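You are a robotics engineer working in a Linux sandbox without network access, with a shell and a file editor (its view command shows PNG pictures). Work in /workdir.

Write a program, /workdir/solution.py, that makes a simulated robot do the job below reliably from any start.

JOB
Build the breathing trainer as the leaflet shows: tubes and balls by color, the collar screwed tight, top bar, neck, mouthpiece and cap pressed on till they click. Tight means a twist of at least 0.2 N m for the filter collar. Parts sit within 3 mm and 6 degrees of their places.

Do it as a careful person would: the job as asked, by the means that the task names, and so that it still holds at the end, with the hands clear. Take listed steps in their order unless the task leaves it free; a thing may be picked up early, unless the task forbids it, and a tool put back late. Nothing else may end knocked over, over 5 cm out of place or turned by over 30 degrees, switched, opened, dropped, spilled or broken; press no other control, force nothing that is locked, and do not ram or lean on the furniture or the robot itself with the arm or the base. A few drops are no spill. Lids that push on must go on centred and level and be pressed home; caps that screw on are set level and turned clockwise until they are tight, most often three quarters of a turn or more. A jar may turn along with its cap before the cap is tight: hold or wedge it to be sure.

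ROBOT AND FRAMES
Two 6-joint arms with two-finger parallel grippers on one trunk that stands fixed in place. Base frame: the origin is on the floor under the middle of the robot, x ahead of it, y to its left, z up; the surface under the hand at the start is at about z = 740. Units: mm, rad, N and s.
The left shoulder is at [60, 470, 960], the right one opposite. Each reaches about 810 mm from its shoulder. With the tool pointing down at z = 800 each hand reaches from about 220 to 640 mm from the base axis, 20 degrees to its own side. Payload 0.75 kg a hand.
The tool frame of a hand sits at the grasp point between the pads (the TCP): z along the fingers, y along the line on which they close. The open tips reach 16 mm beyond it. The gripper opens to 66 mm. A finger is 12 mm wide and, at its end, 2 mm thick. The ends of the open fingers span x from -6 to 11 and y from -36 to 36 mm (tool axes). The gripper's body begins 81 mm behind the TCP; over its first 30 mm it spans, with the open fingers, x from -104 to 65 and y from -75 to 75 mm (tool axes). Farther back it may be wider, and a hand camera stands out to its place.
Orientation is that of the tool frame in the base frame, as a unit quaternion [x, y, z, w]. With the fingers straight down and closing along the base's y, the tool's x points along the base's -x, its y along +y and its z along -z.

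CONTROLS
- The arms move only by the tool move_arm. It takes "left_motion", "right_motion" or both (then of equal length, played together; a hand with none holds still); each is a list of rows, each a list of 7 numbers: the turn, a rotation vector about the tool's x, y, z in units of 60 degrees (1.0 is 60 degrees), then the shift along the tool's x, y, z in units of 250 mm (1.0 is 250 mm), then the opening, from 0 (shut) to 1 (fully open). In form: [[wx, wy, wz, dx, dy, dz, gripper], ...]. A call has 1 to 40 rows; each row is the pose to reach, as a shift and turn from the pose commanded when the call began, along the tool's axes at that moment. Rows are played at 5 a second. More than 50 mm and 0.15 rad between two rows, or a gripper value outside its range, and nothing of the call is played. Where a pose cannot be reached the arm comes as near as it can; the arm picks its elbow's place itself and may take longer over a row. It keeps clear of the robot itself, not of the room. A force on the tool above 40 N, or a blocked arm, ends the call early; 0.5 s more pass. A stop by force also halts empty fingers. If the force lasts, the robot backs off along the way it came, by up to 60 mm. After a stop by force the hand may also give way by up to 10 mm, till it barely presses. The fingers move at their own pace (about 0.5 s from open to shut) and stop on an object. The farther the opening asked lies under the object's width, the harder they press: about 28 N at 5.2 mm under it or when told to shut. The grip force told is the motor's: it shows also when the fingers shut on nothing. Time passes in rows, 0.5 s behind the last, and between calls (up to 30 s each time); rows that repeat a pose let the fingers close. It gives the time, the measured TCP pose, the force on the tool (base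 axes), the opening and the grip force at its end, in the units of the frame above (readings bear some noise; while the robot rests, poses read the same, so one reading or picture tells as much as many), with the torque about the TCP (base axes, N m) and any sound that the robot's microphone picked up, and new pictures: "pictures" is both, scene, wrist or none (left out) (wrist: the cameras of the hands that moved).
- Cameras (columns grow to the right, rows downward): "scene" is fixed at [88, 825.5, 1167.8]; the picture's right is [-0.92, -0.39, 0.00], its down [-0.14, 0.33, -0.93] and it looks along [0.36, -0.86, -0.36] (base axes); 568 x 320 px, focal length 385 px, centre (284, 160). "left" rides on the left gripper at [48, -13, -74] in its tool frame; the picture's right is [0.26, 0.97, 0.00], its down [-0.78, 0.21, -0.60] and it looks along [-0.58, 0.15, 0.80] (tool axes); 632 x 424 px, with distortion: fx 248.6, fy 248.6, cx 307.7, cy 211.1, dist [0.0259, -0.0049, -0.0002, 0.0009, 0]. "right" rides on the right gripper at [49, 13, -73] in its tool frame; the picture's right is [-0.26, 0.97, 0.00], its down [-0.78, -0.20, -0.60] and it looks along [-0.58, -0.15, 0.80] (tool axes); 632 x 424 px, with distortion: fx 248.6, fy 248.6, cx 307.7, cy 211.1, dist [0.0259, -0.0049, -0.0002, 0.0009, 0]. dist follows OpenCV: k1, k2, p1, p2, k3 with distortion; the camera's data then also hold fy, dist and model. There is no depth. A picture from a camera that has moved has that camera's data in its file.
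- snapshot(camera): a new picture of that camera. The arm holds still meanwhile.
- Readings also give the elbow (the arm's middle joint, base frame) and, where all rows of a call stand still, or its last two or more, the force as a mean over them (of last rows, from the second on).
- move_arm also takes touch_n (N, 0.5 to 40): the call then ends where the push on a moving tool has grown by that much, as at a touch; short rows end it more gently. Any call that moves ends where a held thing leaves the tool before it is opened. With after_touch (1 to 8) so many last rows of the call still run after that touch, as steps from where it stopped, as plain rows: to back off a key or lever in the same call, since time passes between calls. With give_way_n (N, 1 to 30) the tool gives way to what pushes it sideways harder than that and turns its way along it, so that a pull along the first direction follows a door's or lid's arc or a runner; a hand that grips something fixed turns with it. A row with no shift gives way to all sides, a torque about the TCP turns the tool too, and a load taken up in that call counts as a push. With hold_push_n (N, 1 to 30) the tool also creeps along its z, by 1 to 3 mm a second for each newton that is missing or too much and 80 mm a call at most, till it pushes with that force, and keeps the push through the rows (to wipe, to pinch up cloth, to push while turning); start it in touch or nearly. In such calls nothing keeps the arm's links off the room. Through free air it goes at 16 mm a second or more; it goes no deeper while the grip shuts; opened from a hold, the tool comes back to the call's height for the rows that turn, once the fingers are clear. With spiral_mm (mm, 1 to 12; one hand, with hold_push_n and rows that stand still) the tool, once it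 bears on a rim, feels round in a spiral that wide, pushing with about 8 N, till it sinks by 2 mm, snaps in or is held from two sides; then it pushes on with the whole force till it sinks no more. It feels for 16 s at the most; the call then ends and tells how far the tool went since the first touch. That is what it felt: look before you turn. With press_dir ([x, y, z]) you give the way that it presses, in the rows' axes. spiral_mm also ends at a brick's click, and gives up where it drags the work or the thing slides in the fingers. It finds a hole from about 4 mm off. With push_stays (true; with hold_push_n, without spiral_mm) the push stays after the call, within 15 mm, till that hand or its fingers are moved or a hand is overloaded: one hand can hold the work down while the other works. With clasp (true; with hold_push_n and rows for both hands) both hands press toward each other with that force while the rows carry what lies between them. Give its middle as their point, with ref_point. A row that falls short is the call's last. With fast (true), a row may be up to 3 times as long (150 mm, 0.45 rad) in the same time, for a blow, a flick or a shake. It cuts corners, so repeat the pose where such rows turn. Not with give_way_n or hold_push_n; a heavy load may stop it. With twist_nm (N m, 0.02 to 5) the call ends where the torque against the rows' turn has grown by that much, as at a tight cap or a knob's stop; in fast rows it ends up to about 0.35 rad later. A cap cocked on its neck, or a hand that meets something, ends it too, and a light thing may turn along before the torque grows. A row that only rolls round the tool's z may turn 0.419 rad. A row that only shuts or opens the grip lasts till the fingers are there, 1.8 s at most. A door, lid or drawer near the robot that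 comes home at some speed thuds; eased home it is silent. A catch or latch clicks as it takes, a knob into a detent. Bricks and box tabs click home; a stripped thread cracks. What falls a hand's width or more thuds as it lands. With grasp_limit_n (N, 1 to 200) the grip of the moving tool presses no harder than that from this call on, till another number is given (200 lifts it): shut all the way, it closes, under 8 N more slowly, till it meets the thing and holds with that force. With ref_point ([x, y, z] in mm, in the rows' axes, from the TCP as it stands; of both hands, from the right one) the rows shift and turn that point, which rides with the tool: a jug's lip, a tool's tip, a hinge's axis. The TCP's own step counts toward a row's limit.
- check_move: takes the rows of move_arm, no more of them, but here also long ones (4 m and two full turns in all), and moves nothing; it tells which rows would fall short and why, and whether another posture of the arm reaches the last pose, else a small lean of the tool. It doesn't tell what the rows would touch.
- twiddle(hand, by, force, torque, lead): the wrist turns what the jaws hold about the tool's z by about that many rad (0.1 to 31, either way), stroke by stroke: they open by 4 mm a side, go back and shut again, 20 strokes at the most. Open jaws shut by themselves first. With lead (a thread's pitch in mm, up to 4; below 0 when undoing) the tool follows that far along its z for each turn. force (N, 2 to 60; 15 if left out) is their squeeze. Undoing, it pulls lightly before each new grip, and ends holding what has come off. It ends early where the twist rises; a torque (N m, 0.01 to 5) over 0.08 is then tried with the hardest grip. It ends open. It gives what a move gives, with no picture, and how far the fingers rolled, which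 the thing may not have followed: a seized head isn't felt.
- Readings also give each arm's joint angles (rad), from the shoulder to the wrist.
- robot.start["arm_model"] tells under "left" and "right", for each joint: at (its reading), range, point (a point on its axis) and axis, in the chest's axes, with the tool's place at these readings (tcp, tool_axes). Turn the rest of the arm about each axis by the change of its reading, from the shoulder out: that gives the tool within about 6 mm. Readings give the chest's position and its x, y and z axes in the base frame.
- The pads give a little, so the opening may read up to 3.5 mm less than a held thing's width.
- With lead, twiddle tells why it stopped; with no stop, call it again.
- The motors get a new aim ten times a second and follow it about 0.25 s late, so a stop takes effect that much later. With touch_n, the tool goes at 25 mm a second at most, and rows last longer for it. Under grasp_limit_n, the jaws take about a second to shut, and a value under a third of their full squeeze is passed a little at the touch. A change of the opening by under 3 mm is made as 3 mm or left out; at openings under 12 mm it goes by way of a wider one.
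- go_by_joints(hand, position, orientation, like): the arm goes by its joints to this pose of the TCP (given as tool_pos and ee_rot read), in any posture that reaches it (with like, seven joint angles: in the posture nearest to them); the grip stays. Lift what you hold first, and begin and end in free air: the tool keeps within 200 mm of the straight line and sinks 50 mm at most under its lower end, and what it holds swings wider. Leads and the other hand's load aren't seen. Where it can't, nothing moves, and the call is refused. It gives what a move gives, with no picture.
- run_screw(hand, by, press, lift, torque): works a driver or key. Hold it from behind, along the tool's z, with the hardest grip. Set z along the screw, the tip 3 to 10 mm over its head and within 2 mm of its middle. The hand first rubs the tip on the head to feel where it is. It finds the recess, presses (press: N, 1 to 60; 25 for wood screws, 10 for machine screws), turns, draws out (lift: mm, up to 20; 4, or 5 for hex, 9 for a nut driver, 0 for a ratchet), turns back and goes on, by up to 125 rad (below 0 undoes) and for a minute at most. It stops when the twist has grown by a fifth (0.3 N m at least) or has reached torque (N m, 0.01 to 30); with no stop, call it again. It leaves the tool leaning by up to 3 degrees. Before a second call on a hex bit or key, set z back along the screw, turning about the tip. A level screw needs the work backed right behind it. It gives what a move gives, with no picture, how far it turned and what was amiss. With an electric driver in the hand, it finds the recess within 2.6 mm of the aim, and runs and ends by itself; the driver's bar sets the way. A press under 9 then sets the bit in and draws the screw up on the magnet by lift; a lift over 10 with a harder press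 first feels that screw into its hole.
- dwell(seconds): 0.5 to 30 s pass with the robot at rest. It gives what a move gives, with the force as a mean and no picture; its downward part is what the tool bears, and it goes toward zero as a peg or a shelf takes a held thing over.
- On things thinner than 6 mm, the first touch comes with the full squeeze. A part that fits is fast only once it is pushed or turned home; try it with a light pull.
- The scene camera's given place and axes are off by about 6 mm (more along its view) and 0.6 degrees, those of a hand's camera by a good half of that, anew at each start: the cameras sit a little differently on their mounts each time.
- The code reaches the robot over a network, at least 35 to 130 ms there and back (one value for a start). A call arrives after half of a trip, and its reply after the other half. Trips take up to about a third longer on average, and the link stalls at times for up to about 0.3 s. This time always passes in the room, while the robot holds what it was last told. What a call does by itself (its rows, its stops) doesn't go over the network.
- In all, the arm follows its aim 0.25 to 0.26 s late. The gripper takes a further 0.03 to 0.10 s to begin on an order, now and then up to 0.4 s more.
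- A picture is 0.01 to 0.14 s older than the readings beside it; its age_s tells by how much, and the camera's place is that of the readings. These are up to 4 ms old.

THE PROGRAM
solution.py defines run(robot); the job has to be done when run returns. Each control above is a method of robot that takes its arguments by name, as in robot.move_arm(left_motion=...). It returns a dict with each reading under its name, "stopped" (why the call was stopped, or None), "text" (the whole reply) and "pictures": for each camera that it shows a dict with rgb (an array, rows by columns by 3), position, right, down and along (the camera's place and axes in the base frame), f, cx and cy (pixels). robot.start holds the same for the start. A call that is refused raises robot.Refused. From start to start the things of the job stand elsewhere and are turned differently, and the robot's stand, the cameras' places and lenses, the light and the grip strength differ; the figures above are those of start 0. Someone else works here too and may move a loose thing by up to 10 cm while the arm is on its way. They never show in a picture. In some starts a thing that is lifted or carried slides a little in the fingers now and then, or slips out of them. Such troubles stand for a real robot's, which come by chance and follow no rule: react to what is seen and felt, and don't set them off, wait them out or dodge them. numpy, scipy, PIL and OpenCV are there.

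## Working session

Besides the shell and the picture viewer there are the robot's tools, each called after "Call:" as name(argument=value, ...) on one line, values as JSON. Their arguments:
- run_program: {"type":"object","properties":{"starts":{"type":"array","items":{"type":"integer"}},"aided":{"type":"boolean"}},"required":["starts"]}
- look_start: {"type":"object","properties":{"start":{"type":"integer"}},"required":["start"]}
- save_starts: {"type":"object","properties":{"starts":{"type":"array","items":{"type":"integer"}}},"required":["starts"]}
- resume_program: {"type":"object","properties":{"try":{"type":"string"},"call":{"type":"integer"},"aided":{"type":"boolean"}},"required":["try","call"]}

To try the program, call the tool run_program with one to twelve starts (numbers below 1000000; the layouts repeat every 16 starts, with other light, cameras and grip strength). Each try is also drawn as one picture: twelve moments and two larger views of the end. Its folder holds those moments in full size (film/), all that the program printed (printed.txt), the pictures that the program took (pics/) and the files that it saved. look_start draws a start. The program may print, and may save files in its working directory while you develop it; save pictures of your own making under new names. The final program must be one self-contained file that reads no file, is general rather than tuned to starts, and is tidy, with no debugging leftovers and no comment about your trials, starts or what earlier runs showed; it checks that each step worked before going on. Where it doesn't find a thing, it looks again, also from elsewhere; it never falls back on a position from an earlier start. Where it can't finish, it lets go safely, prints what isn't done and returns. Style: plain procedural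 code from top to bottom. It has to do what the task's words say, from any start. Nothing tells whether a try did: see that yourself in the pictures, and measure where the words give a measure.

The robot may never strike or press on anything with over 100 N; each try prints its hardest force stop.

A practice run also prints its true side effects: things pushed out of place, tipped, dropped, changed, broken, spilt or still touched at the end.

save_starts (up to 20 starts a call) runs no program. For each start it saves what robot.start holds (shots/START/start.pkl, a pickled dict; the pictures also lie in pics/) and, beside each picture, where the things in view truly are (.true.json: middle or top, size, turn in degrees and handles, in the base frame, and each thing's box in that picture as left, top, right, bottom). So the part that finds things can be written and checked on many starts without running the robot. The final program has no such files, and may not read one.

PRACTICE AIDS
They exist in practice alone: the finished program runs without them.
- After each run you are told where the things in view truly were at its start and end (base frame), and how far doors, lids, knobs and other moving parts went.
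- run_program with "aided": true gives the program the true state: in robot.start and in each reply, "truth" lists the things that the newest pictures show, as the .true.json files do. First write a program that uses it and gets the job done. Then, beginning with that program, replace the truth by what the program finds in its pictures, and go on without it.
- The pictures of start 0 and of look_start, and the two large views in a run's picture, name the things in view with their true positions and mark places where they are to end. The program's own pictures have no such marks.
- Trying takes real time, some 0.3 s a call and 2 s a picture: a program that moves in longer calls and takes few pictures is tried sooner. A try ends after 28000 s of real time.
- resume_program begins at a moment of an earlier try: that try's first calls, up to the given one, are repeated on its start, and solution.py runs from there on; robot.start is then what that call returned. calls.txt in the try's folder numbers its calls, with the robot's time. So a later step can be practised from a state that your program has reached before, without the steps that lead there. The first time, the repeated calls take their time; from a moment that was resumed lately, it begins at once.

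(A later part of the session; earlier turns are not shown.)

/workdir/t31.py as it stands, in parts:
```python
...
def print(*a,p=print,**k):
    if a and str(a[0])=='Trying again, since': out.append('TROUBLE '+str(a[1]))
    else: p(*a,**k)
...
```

Call:
run_program(starts=[1030,1024,1038,1033,1029,1027,1032,1036,1025,1039])

```text
start 1030: the program ran to its end; ended at 1379 s after 661 calls; force stops 0; side effects: none; picture: runs/025_start1030/film.png
truly, at the start (base frame, mm): trainer base middle [496.0, -20.0, 808.0], turned -90.0 degrees; red banded tube middle [644.0, 156.0, 767.0], turned -76.0 degrees; red float ball middle [444.0, 110.0, 758.0], turned -90.0 degrees; yellow banded tube middle [525.0, 136.0, 798.0], turned -172.0 degrees; yellow float ball middle [489.0, 284.0, 758.0], turned 100.0 degrees; green banded tube middle [581.0, 240.0, 798.0], turned 28.0 degrees; green float ball middle [465.0, 190.0, 760.0], turned -90.0 degrees; pleated filter middle [530.0, -401.0, 753.0], turned -102.0 degrees; top bar middle [390.0, 185.0, 757.0], turned -90.0 degrees; filter collar middle [552.0, -175.0, 765.0], turned -37.0 degrees; ribbed neck middle [487.0, -308.0, 758.0], turned -131.0 degrees; mouthpiece middle [420.0, -163.0, 758.0], turned -136.0 degrees; dust cap middle [335.0, -225.0, 753.0], turned -125.0 degrees; trainer board middle [470.0, -20.0, 745.0], turned -90.0 degrees
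truly, at the end (base frame, mm): trainer base middle [372.0, 33.0, 808.0], turned -65.0 degrees; red banded tube middle [385.0, 87.0, 818.0], turned 169.0 degrees; red float ball middle [384.0, 87.0, 778.0], turned 155.0 degrees; yellow banded tube middle [403.0, 47.0, 818.0], turned 168.0 degrees; green banded tube middle [421.0, 7.0, 818.0], turned 48.0 degrees; green float ball middle [422.0, 8.0, 778.0], turned -108.0 degrees; top bar middle [403.0, 47.0, 876.0], turned -64.0 degrees; filter collar middle [369.0, -41.0, 789.0], turned 139.0 degrees; ribbed neck middle [369.0, -41.0, 831.0], turned -115.0 degrees; mouthpiece middle [368.0, -41.0, 873.0], turned -125.0 degrees; dust cap middle [368.0, -42.0, 886.0], turned -143.0 degrees; green school t-shirt middle [778.0, 345.0, 772.0], its own corners (two of the hem, then the upper outer ends) [[699.0, 340.0, 741.0], [771.0, 348.0, 741.0], [827.0, 246.0, 741.0], [723.0, 422.0, 741.0]], the middle of its top edge [862.0, 322.0, 745.0], 20% lying open
The trainer is built.

start 1024: the program ran to its end; ended at 1230 s after 589 calls; force stops 0; side effects: none; picture: runs/025_start1024/film.png
truly, at the start (base frame, mm): trainer base middle [386.0, 54.0, 808.0], turned 171.0 degrees; red banded tube middle [564.0, 218.0, 755.0], turned 87.0 degrees; red float ball middle [365.0, 185.0, 760.0], turned -90.0 degrees; yellow banded tube middle [445.0, 185.0, 798.0], turned -90.0 degrees; yellow float ball middle [393.0, 405.0, 752.0], turned -176.0 degrees; green banded tube middle [445.0, 295.0, 798.0], turned -90.0 degrees; green float ball middle [398.0, 235.0, 758.0], turned -90.0 degrees; pleated filter middle [287.0, -352.0, 753.0], turned -55.0 degrees; top bar middle [290.0, 235.0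, 757.0], turned -90.0 degrees; filter collar middle [466.0, -141.0, 765.0], turned -19.0 degrees; ribbed neck middle [339.0, -246.0, 758.0], turned -135.0 degrees; mouthpiece middle [389.0, -148.0, 758.0], turned 130.0 degrees; dust cap middle [273.0, -176.0, 755.0], turned -147.0 degrees; trainer board middle [370.0, 30.0, 745.0], turned -90.0 degrees; trainer leaflet middle [719.0, 44.0, 873.0], turned -90.0 degrees
truly, at the end (base frame, mm): trainer base middle [320.0, 15.0, 808.0], turned -32.0 degrees; red banded tube middle [301.0, 68.0, 818.0], turned 95.0 degrees; red float ball middle [301.0, 69.0, 778.0], turned -105.0 degrees; yellow banded tube middle [338.0, 45.0, 818.0], turned -115.0 degrees; yellow float ball middle [339.0, 46.0, 778.0], turned 139.0 degrees; green banded tube middle [375.0, 21.0, 818.0], turned -84.0 degrees; green float ball middle [376.0, 23.0, 778.0], turned 119.0 degrees; top bar middle [338.0, 44.0, 876.0], turned -32.0 degrees; filter collar middle [358.0, -49.0, 789.0], turned 172.0 degrees; ribbed neck middle [358.0, -49.0, 831.0], turned -95.0 degrees; mouthpiece middle [358.0, -49.0, 873.0], turned -105.0 degrees; dust cap middle [358.0, -48.0, 886.0], turned -150.0 degrees; green school t-shirt middle [678.0, 395.0, 772.0], its own corners (two of the hem, then the upper outer ends) [[599.0, 390.0, 741.0], [671.0, 398.0, 741.0], [727.0, 296.0, 741.0], [623.0, 471.0, 741.0]], the middle of its top edge [762.0, 372.0, 745.0], 20% lying open; striped face towel middle [767.0, -339.0, 764.0], its own corners [[831.0, -231.0, 743.0], [762.0, -385.0, 742.0], [805.0, -449.0, 743.0], [680.0, -205.0, 746.0]], 28% lying open
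The trainer is built.

start 1038: the program ran to its end; ended at 1327 s after 656 calls; force stops 0; side effects: none; picture: runs/025_start1038/film.png
truly, at the start (base frame, mm): trainer base middle [472.0, -47.0, 808.0], turned -143.0 degrees; red banded tube middle [652.0, 180.0, 792.0], turned 91.0 degrees; red float ball middle [510.0, 167.0, 758.0], turned 12.0 degrees; yellow banded tube middle [643.0, 104.0, 792.0], turned -150.0 degrees; yellow float ball middle [625.0, 349.0, 752.0], turned 72.0 degrees; green banded tube middle [559.0, 238.0, 798.0], turned 171.0 degrees; green float ball middle [439.0, 195.0, 758.0], turned -161.0 degrees; pleated filter middle [508.0, -386.0, 753.0], turned -97.0 degrees; top bar middle [390.0, 185.0, 757.0], turned -90.0 degrees; filter collar middle [592.0, -191.0, 765.0], turned -70.0 degrees; ribbed neck middle [407.0, -309.0, 758.0], turned -172.0 degrees; mouthpiece middle [413.0, -214.0, 758.0], turned -64.0 degrees; dust cap middle [317.0, -243.0, 749.0], turned 118.0 degrees; trainer board middle [470.0, -20.0, 745.0], turned -90.0 degrees
truly, at the end (base frame, mm): trainer base middle [373.0, 46.0, 808.0], turned -64.0 degrees; red banded tube middle [385.0, 100.0, 818.0], turned -154.0 degrees; top bar middle [404.0, 61.0, 876.0], turned -63.0 degrees; filter collar middle [372.0, -28.0, 789.0], turned 75.0 degrees; ribbed neck middle [372.0, -28.0, 831.0], turned 18.0 degrees; mouthpiece middle [372.0, -28.0, 873.0], turned 29.0 degrees; dust cap middle [372.0, -28.0, 886.0], turned 59.0 degrees; green school t-shirt middle [778.0, 344.0, 772.0], its own corners (two of the hem, then the upper outer ends) [[699.0, 340.0, 741.0], [771.0, 348.0, 741.0], [827.0, 246.0, 741.0], [723.0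, 421.0, 741.0]], the middle of its top edge [862.0, 321.0, 745.0], 20% lying open
The trainer is built.

start 1033: the program ran to its end; ended at 1175 s after 566 calls; force stops 0; side effects: none; picture: runs/025_start1033/film.png
truly, at the start (base frame, mm): trainer base middle [444.0, 21.0, 807.0], turned -2.0 degrees; red banded tube middle [547.0, 258.0, 759.0], turned -88.0 degrees; red float ball middle [354.0, 207.0, 758.0], turned -160.0 degrees; yellow banded tube middle [445.0, 235.0, 798.0], turned -90.0 degrees; yellow float ball middle [309.0, 443.0, 752.0], turned -144.0 degrees; green banded tube middle [445.0, 345.0, 798.0], turned -90.0 degrees; green float ball middle [342.0, 286.0, 758.0], turned 172.0 degrees; pleated filter middle [318.0, -272.0, 753.0], turned 31.0 degrees; top bar middle [290.0, 285.0, 757.0], turned -90.0 degrees; filter collar middle [405.0, -105.0, 765.0], turned -145.0 degrees; ribbed neck middle [371.0, -235.0, 757.0], turned 12.0 degrees; mouthpiece middle [340.0, -100.0, 763.0], turned -90.0 degrees; dust cap middle [294.0, -135.0, 755.0], turned 46.0 degrees; trainer board middle [370.0, 80.0, 745.0], turned -90.0 degrees; trainer leaflet middle [717.0, 70.0, 873.0], turned -83.0 degrees
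truly, at the end (base frame, mm): trainer base middle [287.0, 48.0, 808.0], turned -51.0 degrees; red banded tube middle [287.0, 103.0, 818.0], turned 41.0 degrees; yellow banded tube middle [313.0, 70.0, 818.0], turned -115.0 degrees; green banded tube middle [341.0, 36.0, 818.0], turned -119.0 degrees; green float ball middle [339.0, 36.0, 778.0], turned 135.0 degrees; top bar middle [313.0, 69.0, 876.0], turned -51.0 degrees; filter collar middle [301.0, -25.0, 789.0], turned 13.0 degrees; ribbed neck middle [301.0, -25.0, 831.0], turned -104.0 degrees; mouthpiece middle [301.0, -25.0, 873.0], turned -22.0 degrees; dust cap middle [301.0, -25.0, 886.0], turned 66.0 degrees; green school t-shirt middle [678.0, 445.0, 772.0], its own corners (two of the hem, then the upper outer ends) [[599.0, 440.0, 741.0], [671.0, 448.0, 741.0], [727.0, 346.0, 741.0], [623.0, 521.0, 741.0]], the middle of its top edge [762.0, 422.0, 745.0], 20% lying open; trainer board middle [369.0, 81.0, 745.0], turned -90.0 degrees
The trainer is built.

start 1029: the program ran to its end; ended at 1538 s after 769 calls; force stops 0; side effects: none; picture: runs/025_start1029/film.png
truly, at the start (base frame, mm): trainer base middle [389.0, -19.0, 808.0], turned 1.0 degrees; red banded tube middle [617.0, 176.0, 755.0], turned 90.0 degrees; red float ball middle [395.0, 109.0, 758.0], turned -137.0 degrees; yellow banded tube middle [495.0, 135.0, 798.0], turned -90.0 degrees; yellow float ball middle [415.0, 245.0, 760.0], turned -90.0 degrees; green banded tube middle [495.0, 245.0, 798.0], turned -90.0 degrees; green float ball middle [452.0, 169.0, 758.0], turned -87.0 degrees; pleated filter middle [530.0, -300.0, 759.0], turned 42.0 degrees; top bar middle [340.0, 185.0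, 757.0], turned -90.0 degrees; filter collar middle [544.0, -202.0, 765.0], turned 37.0 degrees; ribbed neck middle [524.0, -408.0, 752.0], turned -90.0 degrees; mouthpiece middle [460.0, -187.0, 758.0], turned -96.0 degrees; dust cap middle [369.0, -263.0, 755.0], turned -116.0 degrees; trainer board middle [420.0, -20.0, 745.0], turned -90.0 degrees
truly, at the end (base frame, mm): trainer base middle [325.0, 32.0, 808.0], turned -62.0 degrees; red banded tube middle [336.0, 86.0, 818.0], turned -91.0 degrees; red float ball middle [335.0, 86.0, 778.0], turned 97.0 degrees; yellow banded tube middle [356.0, 47.0, 818.0], turned -176.0 degrees; yellow float ball middle [355.0, 48.0, 778.0], turned -122.0 degrees; green banded tube middle [375.0, 10.0, 818.0], turned -119.0 degrees; green float ball middle [374.0, 9.0, 778.0], turned -104.0 degrees; top bar middle [355.0, 48.0, 876.0], turned -63.0 degrees; filter collar middle [325.0, -42.0, 789.0], turned 166.0 degrees; ribbed neck middle [325.0, -42.0, 831.0], turned -109.0 degrees; mouthpiece middle [325.0, -42.0, 873.0], turned -115.0 degrees; dust cap middle [325.0, -43.0, 886.0], turned -98.0 degrees; green school t-shirt middle [728.0, 344.0, 772.0], its own corners (two of the hem, then the upper outer ends) [[649.0, 340.0, 741.0], [721.0, 348.0, 741.0], [777.0, 246.0, 741.0], [673.0, 421.0, 741.0]], the middle of its top edge [812.0, 321.0, 745.0], 20% lying open
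Trying again, since the top bar does not go home
The trainer is built.

start 1027: the program ran to its end; ended at 1449 s after 680 calls; force stops 0; side effects: none; picture: runs/025_start1027/film.png
truly, at the start (base frame, mm): trainer base middle [496.0, 80.0, 808.0], turned -90.0 degrees; red banded tube middle [654.0, 283.0, 792.0], turned 96.0 degrees; red float ball middle [465.0, 235.0, 760.0], turned -90.0 degrees; yellow banded tube middle [647.0, 214.0, 755.0], turned 90.0 degrees; yellow float ball middle [402.0, 427.0, 752.0], turned -102.0 degrees; green banded tube middle [565.0, 329.0, 798.0], turned 126.0 degrees; green float ball middle [502.0, 238.0, 758.0], turned 97.0 degrees; pleated filter middle [505.0, -216.0, 759.0], turned 176.0 degrees; top bar middle [390.0, 285.0, 757.0], turned -90.0 degrees; filter collar middle [501.0, -85.0, 765.0], turned 140.0 degrees; ribbed neck middle [428.0, -178.0, 758.0], turned -48.0 degrees; mouthpiece middle [419.0, -102.0, 758.0], turned 93.0 degrees; dust cap middle [312.0, -120.0, 749.0], turned 85.0 degrees; trainer board middle [470.0, 80.0, 745.0], turned -90.0 degrees
truly, at the end (base frame, mm): trainer base middle [374.0, 47.0, 808.0], turned -63.0 degrees; red banded tube middle [385.0, 101.0, 818.0], turned 54.0 degrees; yellow banded tube middle [405.0, 62.0, 818.0], turned -107.0 degrees; yellow float ball middle [405.0, 62.0, 778.0], turned -151.0 degrees; green banded tube middle [425.0, 24.0, 818.0], turned 92.0 degrees; green float ball middle [425.0, 24.0, 778.0], turned 95.0 degrees; top bar middle [405.0, 63.0, 876.0], turned -63.0 degrees; filter collar middle [374.0, -27.0, 789.0], turned -1.0 degrees; ribbed neck middle [374.0, -27.0, 831.0], turned 21.0 degrees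; mouthpiece middle [374.0, -27.0, 873.0], turned 169.0 degrees; dust cap middle [374.0, -27.0, 886.0], turned 172.0 degrees; trainer board middle [470.0, 81.0, 745.0], turned -90.0 degrees; green school t-shirt middle [778.0, 444.0, 772.0], its own corners (two of the hem, then the upper outer ends) [[699.0, 440.0, 741.0], [771.0, 448.0, 741.0], [827.0, 346.0, 741.0], [723.0, 521.0, 741.0]], the middle of its top edge [862.0, 421.0, 745.0], 20% lying open
The trainer is built.

start 1032: the program ran to its end; ended at 1188 s after 620 calls; force stops 0; side effects: none; picture: runs/025_start1032/film.png
truly, at the start (base frame, mm): trainer base middle [388.0, 22.0, 808.0], turned 24.0 degrees; red banded tube middle [505.0, 238.0, 798.0], turned -90.0 degrees; red float ball middle [426.0, 183.0, 760.0], turned -90.0 degrees; yellow banded tube middle [547.0, 180.0, 798.0], turned -84.0 degrees; yellow float ball middle [515.0, 412.0, 752.0], turned 84.0 degrees; green banded tube middle [471.0, 291.0, 798.0], turned -107.0 degrees; green float ball middle [425.0, 238.0, 760.0], turned -90.0 degrees; pleated filter middle [327.0, -253.0, 759.0], turned 55.0 degrees; top bar middle [350.0, 233.0, 757.0], turned -90.0 degrees; filter collar middle [507.0, -115.0, 765.0], turned 71.0 degrees; ribbed neck middle [394.0, -277.0, 758.0], turned -3.0 degrees; mouthpiece middle [376.0, -144.0, 758.0], turned 147.0 degrees; dust cap middle [319.0, -200.0, 755.0], turned 25.0 degrees; trainer board middle [432.0, 28.0, 745.0], turned -90.0 degrees; trainer leaflet middle [739.0, 28.0, 873.0], turned -95.0 degrees
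truly, at the end (base frame, mm): trainer base middle [354.0, 5.0, 808.0], turned -51.0 degrees; red banded tube middle [351.0, 61.0, 818.0], turned -112.0 degrees; red float ball middle [351.0, 61.0, 778.0], turned -95.0 degrees; yellow banded tube middle [380.0, 27.0, 818.0], turned -77.0 degrees; yellow float ball middle [379.0, 27.0, 778.0], turned 154.0 degrees; green banded tube middle [407.0, -8.0, 818.0], turned -125.0 degrees; green float ball middle [407.0, -6.0, 778.0], turned -110.0 degrees; top bar middle [380.0, 26.0, 876.0], turned -51.0 degrees; filter collar middle [369.0, -68.0, 789.0], turned -102.0 degrees; ribbed neck middle [369.0, -68.0, 831.0], turned -81.0 degrees; mouthpiece middle [369.0, -68.0, 873.0], turned -126.0 degrees; dust cap middle [369.0, -67.0, 886.0], turned -28.0 degrees; green school t-shirt middle [728.0, 395.0, 772.0], its own corners (two of the hem, then the upper outer ends) [[649.0, 390.0, 741.0], [721.0, 398.0, 741.0], [777.0, 296.0, 741.0], [673.0, 472.0, 741.0]], the middle of its top edge [812.0, 372.0, 745.0], 20% lying open
The trainer is built.

start 1036: the program ran to its end; ended at 1244 s after 616 calls; force stops 0; side effects: none; picture: runs/025_start1036/film.png
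truly, at the start (base frame, mm): trainer base middle [478.0, 65.0, 808.0], turned -170.0 degrees; red banded tube middle [661.0, 257.0, 792.0], turned -3.0 degrees; red float ball middle [461.0, 216.0, 758.0], turned -32.0 degrees; yellow banded tube middle [517.0, 236.0, 798.0], turned 3.0 degrees; yellow float ball middle [478.0, 351.0, 758.0], turned -144.0 degrees; green banded tube middle [567.0, 345.0, 798.0], turned 136.0 degrees; green float ball middle [493.0, 293.0, 758.0], turned -156.0 degrees; pleated filter middle [346.0, -184.0, 759.0], turned 29.0 degrees; top bar middle [385.0, 289.0, 757.0], turned -90.0 degrees; filter collar middle [553.0, -102.0, 765.0], turned -87.0 degrees; ribbed neck middle [475.0, -276.0, 752.0], turned -104.0 degrees; mouthpiece middle [480.0, -69.0, 758.0], turned -115.0 degrees; dust cap middle [350.0, -120.0, 755.0], turned -99.0 degrees; trainer board middle [467.0, 85.0, 745.0], turned -90.0 degrees
truly, at the end (base frame, mm): trainer base middle [369.0, 60.0, 808.0], turned -62.0 degrees; red banded tube middle [378.0, 115.0, 818.0], turned -50.0 degrees; red float ball middle [378.0, 115.0, 778.0], turned -50.0 degrees; yellow banded tube middle [399.0, 76.0, 818.0], turned -9.0 degrees; yellow float ball middle [398.0, 76.0, 778.0], turned -177.0 degrees; green banded tube middle [419.0, 37.0, 818.0], turned 106.0 degrees; green float ball middle [418.0, 37.0, 778.0], turned 171.0 degrees; top bar middle [399.0, 76.0, 876.0], turned -63.0 degrees; filter collar middle [370.0, -14.0, 789.0], turned 143.0 degrees; ribbed neck middle [370.0, -14.0, 831.0], turned -4.0 degrees; mouthpiece middle [369.0, -14.0, 873.0], turned 15.0 degrees; dust cap middle [369.0, -14.0, 886.0], turned -9.0 degrees; trainer board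 middle [466.0, 86.0, 745.0], turned -90.0 degrees; green school t-shirt middle [778.0, 445.0, 772.0], its own corners (two of the hem, then the upper outer ends) [[699.0, 440.0, 741.0], [771.0, 448.0, 741.0], [827.0, 346.0, 741.0], [723.0, 522.0, 741.0]], the middle of its top edge [862.0, 422.0, 745.0], 20% lying open
The trainer is built.

start 1025: the program ran to its end; ended at 1189 s after 604 calls; force stops 0; side effects: none; picture: runs/025_start1025/film.png
truly, at the start (base frame, mm): trainer base middle [589.0, 85.0, 806.0], turned 179.0 degrees; red banded tube middle [662.0, 295.0, 792.0], turned 118.0 degrees; red float ball middle [436.0, 215.0, 758.0], turned 13.0 degrees; yellow banded tube middle [579.0, 223.0, 798.0], turned 20.0 degrees; yellow float ball middle [473.0, 375.0, 758.0], turned 51.0 degrees; green banded tube middle [527.0, 345.0, 798.0], turned 1.0 degrees; green float ball middle [465.0, 290.0, 760.0], turned -90.0 degrees; pleated filter middle [309.0, -245.0, 753.0], turned 175.0 degrees; top bar middle [390.0, 285.0, 757.0], turned -90.0 degrees; filter collar middle [507.0, -72.0, 765.0], turned -59.0 degrees; ribbed neck middle [419.0, -288.0, 752.0], turned -96.0 degrees; mouthpiece middle [440.0, -100.0, 763.0], turned -90.0 degrees; dust cap middle [362.0, -142.0, 755.0], turned 76.0 degrees; trainer board middle [470.0, 80.0, 745.0], turned -90.0 degrees
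truly, at the end (base frame, mm): trainer base middle [388.0, 65.0, 808.0], turned -86.0 degrees; red banded tube middle [419.0, 111.0, 818.0], turned 44.0 degrees; red float ball middle [419.0, 109.0, 778.0], turned -45.0 degrees; yellow banded tube middle [422.0, 67.0, 818.0], turned -66.0 degrees; yellow float ball middle [422.0, 65.0, 778.0], turned 143.0 degrees; green banded tube middle [426.0, 23.0, 818.0], turned -56.0 degrees; green float ball middle [425.0, 22.0, 778.0], turned -117.0 degrees; top bar middle [422.0, 67.0, 876.0], turned -85.0 degrees; filter collar middle [359.0, -4.0, 789.0], turned -124.0 degrees; ribbed neck middle [359.0, -4.0, 831.0], turned 8.0 degrees; mouthpiece middle [359.0, -3.0, 873.0], turned -83.0 degrees; dust cap middle [359.0, -3.0, 886.0], turned 134.0 degrees; trainer board middle [470.0, 81.0, 745.0], turned -90.0 degrees; green school t-shirt middle [778.0, 444.0, 772.0], its own corners (two of the hem, then the upper outer ends) [[699.0, 440.0, 741.0], [771.0, 448.0, 741.0], [827.0, 346.0, 741.0], [723.0, 521.0, 741.0]], the middle of its top edge [862.0, 421.0, 745.0], 20% lying open
The trainer is built.

start 1039: the program ran to its end; ended at 1397 s after 640 calls; force stops 0; side effects: none; picture: runs/025_start1039/film.png
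truly, at the start (base frame, mm): trainer base middle [473.0, -56.0, 806.0], turned 8.0 degrees; red banded tube middle [445.0, 190.0, 798.0], turned -90.0 degrees; red float ball middle [386.0, 141.0, 758.0], turned 24.0 degrees; yellow banded tube middle [488.0, 102.0, 798.0], turned -7.0 degrees; yellow float ball middle [393.0, 247.0, 758.0], turned -3.0 degrees; green banded tube middle [565.0, 128.0, 756.0], turned -96.0 degrees; green float ball middle [365.0, 190.0, 760.0], turned -90.0 degrees; pleated filter middle [302.0, -329.0, 759.0], turned 171.0 degrees; top bar middle [290.0, 185.0, 757.0], turned -90.0 degrees; filter collar middle [440.0, -190.0, 765.0], turned -90.0 degrees; ribbed neck middle [332.0, -279.0, 758.0], turned 114.0 degrees; mouthpiece middle [367.0, -176.0, 758.0], turned 99.0 degrees; dust cap middle [280.0, -236.0, 755.0], turned 17.0 degrees; trainer board middle [370.0, -20.0, 745.0], turned -90.0 degrees; trainer leaflet middle [736.0, 9.0, 873.0], turned -89.0 degrees
truly, at the end (base frame, mm): trainer base middle [329.0, -21.0, 808.0], turned -11.0 degrees; red banded tube middle [292.0, 19.0, 818.0], turned -79.0 degrees; red float ball middle [292.0, 18.0, 778.0], turned 16.0 degrees; yellow banded tube middle [335.0, 12.0, 818.0], turned -19.0 degrees; yellow float ball middle [335.0, 11.0, 778.0], turned -28.0 degrees; green banded tube middle [378.0, 5.0, 818.0], turned -176.0 degrees; green float ball middle [379.0, 4.0, 778.0], turned -100.0 degrees; top bar middle [335.0, 12.0, 876.0], turned -10.0 degrees; filter collar middle [387.0, -67.0, 789.0], turned 86.0 degrees; ribbed neck middle [387.0, -67.0, 831.0], turned -85.0 degrees; mouthpiece middle [387.0, -67.0, 873.0], turned -127.0 degrees; dust cap middle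 [388.0, -66.0, 886.0], turned 22.0 degrees; green school t-shirt middle [678.0, 344.0, 772.0], its own corners (two of the hem, then the upper outer ends) [[599.0, 340.0, 741.0], [671.0, 348.0, 741.0], [727.0, 246.0, 741.0], [623.0, 421.0, 741.0]], the middle of its top edge [762.0, 321.0, 745.0], 20% lying open; striped face towel middle [766.0, -389.0, 764.0], its own corners [[831.0, -281.0, 743.0], [762.0, -435.0, 742.0], [805.0, -499.0, 743.0], [680.0, -255.0, 746.0]], 28% lying open
The trainer is built.
```

```bash
cd /workdir && md5sum solution.py && ls runs/025_start1038 && ls runs/025_start1038/pics | tail -14 && ls runs/025_start1038/film | tail -5 && cat runs/025_start10*/printed.txt | sort | uniq -c
cat > /tmp/m.py <<'EOF'
import numpy as np
E={1030:((372,33,-65),dict(rt=(385,87),rb=(384,87),yt=(403,47),gt=(421,7),gb=(422,8),bar=(403,47),co=(369,-41),ne=(369,-41),mo=(368,-41),ca=(368,-42))),
1024:((320,15,-32),dict(rt=(301,68),rb=(301,69),yt=(338,45),yb=(339,46),gt=(375,21),gb=(376,23),bar=(338,44),co=(358,-49),ne=(358,-49),mo=(358,-49),ca=(358,-48))),
1038:((373,46,-64),dict(rt=(385,100),bar=(404,61),co=(372,-28),ne=(372,-28),mo=(372,-28),ca=(372,-28))),
1033:((287,48,-51),dict(rt=(287,103),yt=(313,70),gt=(341,36),gb=(339,36),bar=(313,69),co=(301,-25),ne=(301,-25),mo=(301,-25),ca=(301,-25))),
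1029:((325,32,-62),dict(rt=(336,86),rb=(335,86),yt=(356,47),yb=(355,48),gt=(375,10),gb=(374,9),bar=(355,48),co=(325,-42),ne=(325,-42),mo=(325,-42),ca=(325,-43))),
1027:((374,47,-63),dict(rt=(385,101),yt=(405,62),yb=(405,62),gt=(425,24),gb=(425,24),bar=(405,63),co=(374,-27),ne=(374,-27),mo=(374,-27),ca=(374,-27))),
1032:((354,5,-51),dict(rt=(351,61),rb=(351,61),yt=(380,27),yb=(379,27),gt=(407,-8),gb=(407,-6),bar=(380,26),co=(369,-68),ne=(369,-68),mo=(369,-68),ca=(369,-67))),
1036:((369,60,-62),dict(rt=(378,115),rb=(378,115),yt=(399,76),yb=(398,76),gt=(419,37),gb=(418,37),bar=(399,76),co=(370,-14),ne=(370,-14),mo=(369,-14),ca=(369,-14))),
1025:((388,65,-86),dict(rt=(419,111),rb=(419,109),yt=(422,67),yb=(422,65),gt=(426,23),gb=(425,22),bar=(422,67),co=(359,-4),ne=(359,-4),mo=(359,-3),ca=(359,-3))),
1039:((329,-21,-11),dict(rt=(292,19),rb=(292,18),yt=(335,12),yb=(335,11),gt=(378,5),gb=(379,4),bar=(335,12),co=(387,-67),ne=(387,-67),mo=(387,-67),ca=(388,-66)))}
S=dict(rt=(-44,0),rb=(-44,0),yt=(0,0),yb=(0,0),gt=(44,0),gb=(44,0),bar=(0,0),co=(66,-68),ne=(66,-68),mo=(66,-68),ca=(66,-68))
for k,((x,y,a),P) in E.items():
    a=np.radians(a); R=np.array([[np.cos(a),-np.sin(a)],[np.sin(a),np.cos(a)]])
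    d={n:np.linalg.norm(R.T@(np.array(p)-(x,y))+(0,-34)-S[n]) for n,p in P.items()}
    print(k,'largest offset %.1f mm (%s)'%(max(d.values()),max(d,key=d.get)),'unlisted',[n for n in S if n not in P])
EOF
python /tmp/m.py
```

```text
d37c42c0a833b4c2b44d2b55418521f3  solution.py
calls.txt
film
film.png
pics
printed.txt
solution.py
692_right.json
692_right.png
694_right.json
694_right.png
696_right.json
696_right.png
698_right.json
698_right.png
701_left.json
701_left.png
703_left.json
703_left.png
705_left.json
705_left.png
07_630s.png
08_867s.png
09_1020s.png
10_1196s.png
11_1327s.png
     10 The trainer is built.
      1 Trying again, since the top bar does not go home
1030 largest offset 1.4 mm (ca) unlisted ['yb']
1024 largest offset 2.6 mm (gb) unlisted []
1038 largest offset 0.9 mm (rt) unlisted ['rb', 'yt', 'yb', 'gt', 'gb']
1033 largest offset 2.3 mm (gb) unlisted ['rb', 'yb']
1029 largest offset 1.8 mm (rt) unlisted []
1027 largest offset 1.1 mm (gt) unlisted ['rb']
1032 largest offset 2.1 mm (gb) unlisted []
1036 largest offset 1.7 mm (gb) unlisted []
1025 largest offset 2.4 mm (yb) unlisted []
1039 largest offset 2.8 mm (rb) unlisted []
```

```bash
cd /workdir; md5sum solution.py; ls runs | tail -20; ls runs/025_start1030/pics | tail -20; cat mont.py; wc -l solution.py
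```

```text
d37c42c0a833b4c2b44d2b55418521f3  solution.py
022_start78
023_start80
023_start82
023_start85
023_start86
023_start89
023_start91
023_start93
023_start94
024_start80
025_start1024
025_start1025
025_start1027
025_start1029
025_start1030
025_start1032
025_start1033
025_start1036
025_start1038
025_start1039
672_right.json
672_right.png
676_right.json
676_right.png
678_right.json
678_right.png
695_right.json
695_right.png
697_right.json
697_right.png
699_right.json
699_right.png
701_right.json
701_right.png
704_left.json
704_left.png
706_left.json
706_left.png
708_left.json
708_left.png
import sys,cv2,numpy as np
# mont.py out cols scale rot files...
out,cols,sc,rot=sys.argv[1],int(sys.argv[2]),float(sys.argv[3]),int(sys.argv[4])
ims=[]
for f in sys.argv[5:]:
    crop=None
    if '@' in f: f,c=f.split('@'); crop=list(map(int,c.split(',')))
    im=cv2.imread(f)
    if crop: im=im[crop[1]:crop[3],crop[0]:crop[2]]
    if rot: im=im[::-1,::-1]
    im=cv2.resize(im,None,fx=sc,fy=sc,interpolation=cv2.INTER_CUBIC if sc>1 else cv2.INTER_AREA)
    cv2.putText(im,f.split('/')[-1][:-4],(3,12),0,0.45,(0,255,255),1)
    ims.append(im)
H=max(i.shape[0] for i in ims);W=max(i.shape[1] for i in ims)
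ims=[cv2.copyMakeBorder(i,0,H-i.shape[0],0,W-i.shape[1],0) for i in ims]
while len(ims)%cols: ims.append(ims[0]*0)
cv2.imwrite(out,np.vstack([np.hstack(ims[i:i+cols]) for i in range(0,len(ims),cols)]))
2080 solution.py
```

```bash
cd /workdir; for s in 1030 1038 1033 1027; do f=$(ls runs/025_start$s/pics/*.png | grep -v scene | tail -6); python mont.py /tmp/m_$s.png 3 0.9 1 $f; done; ls /tmp/m_*.png
```

```text
/tmp/m_1027.png
/tmp/m_1030.png
/tmp/m_1033.png
/tmp/m_1038.png
```

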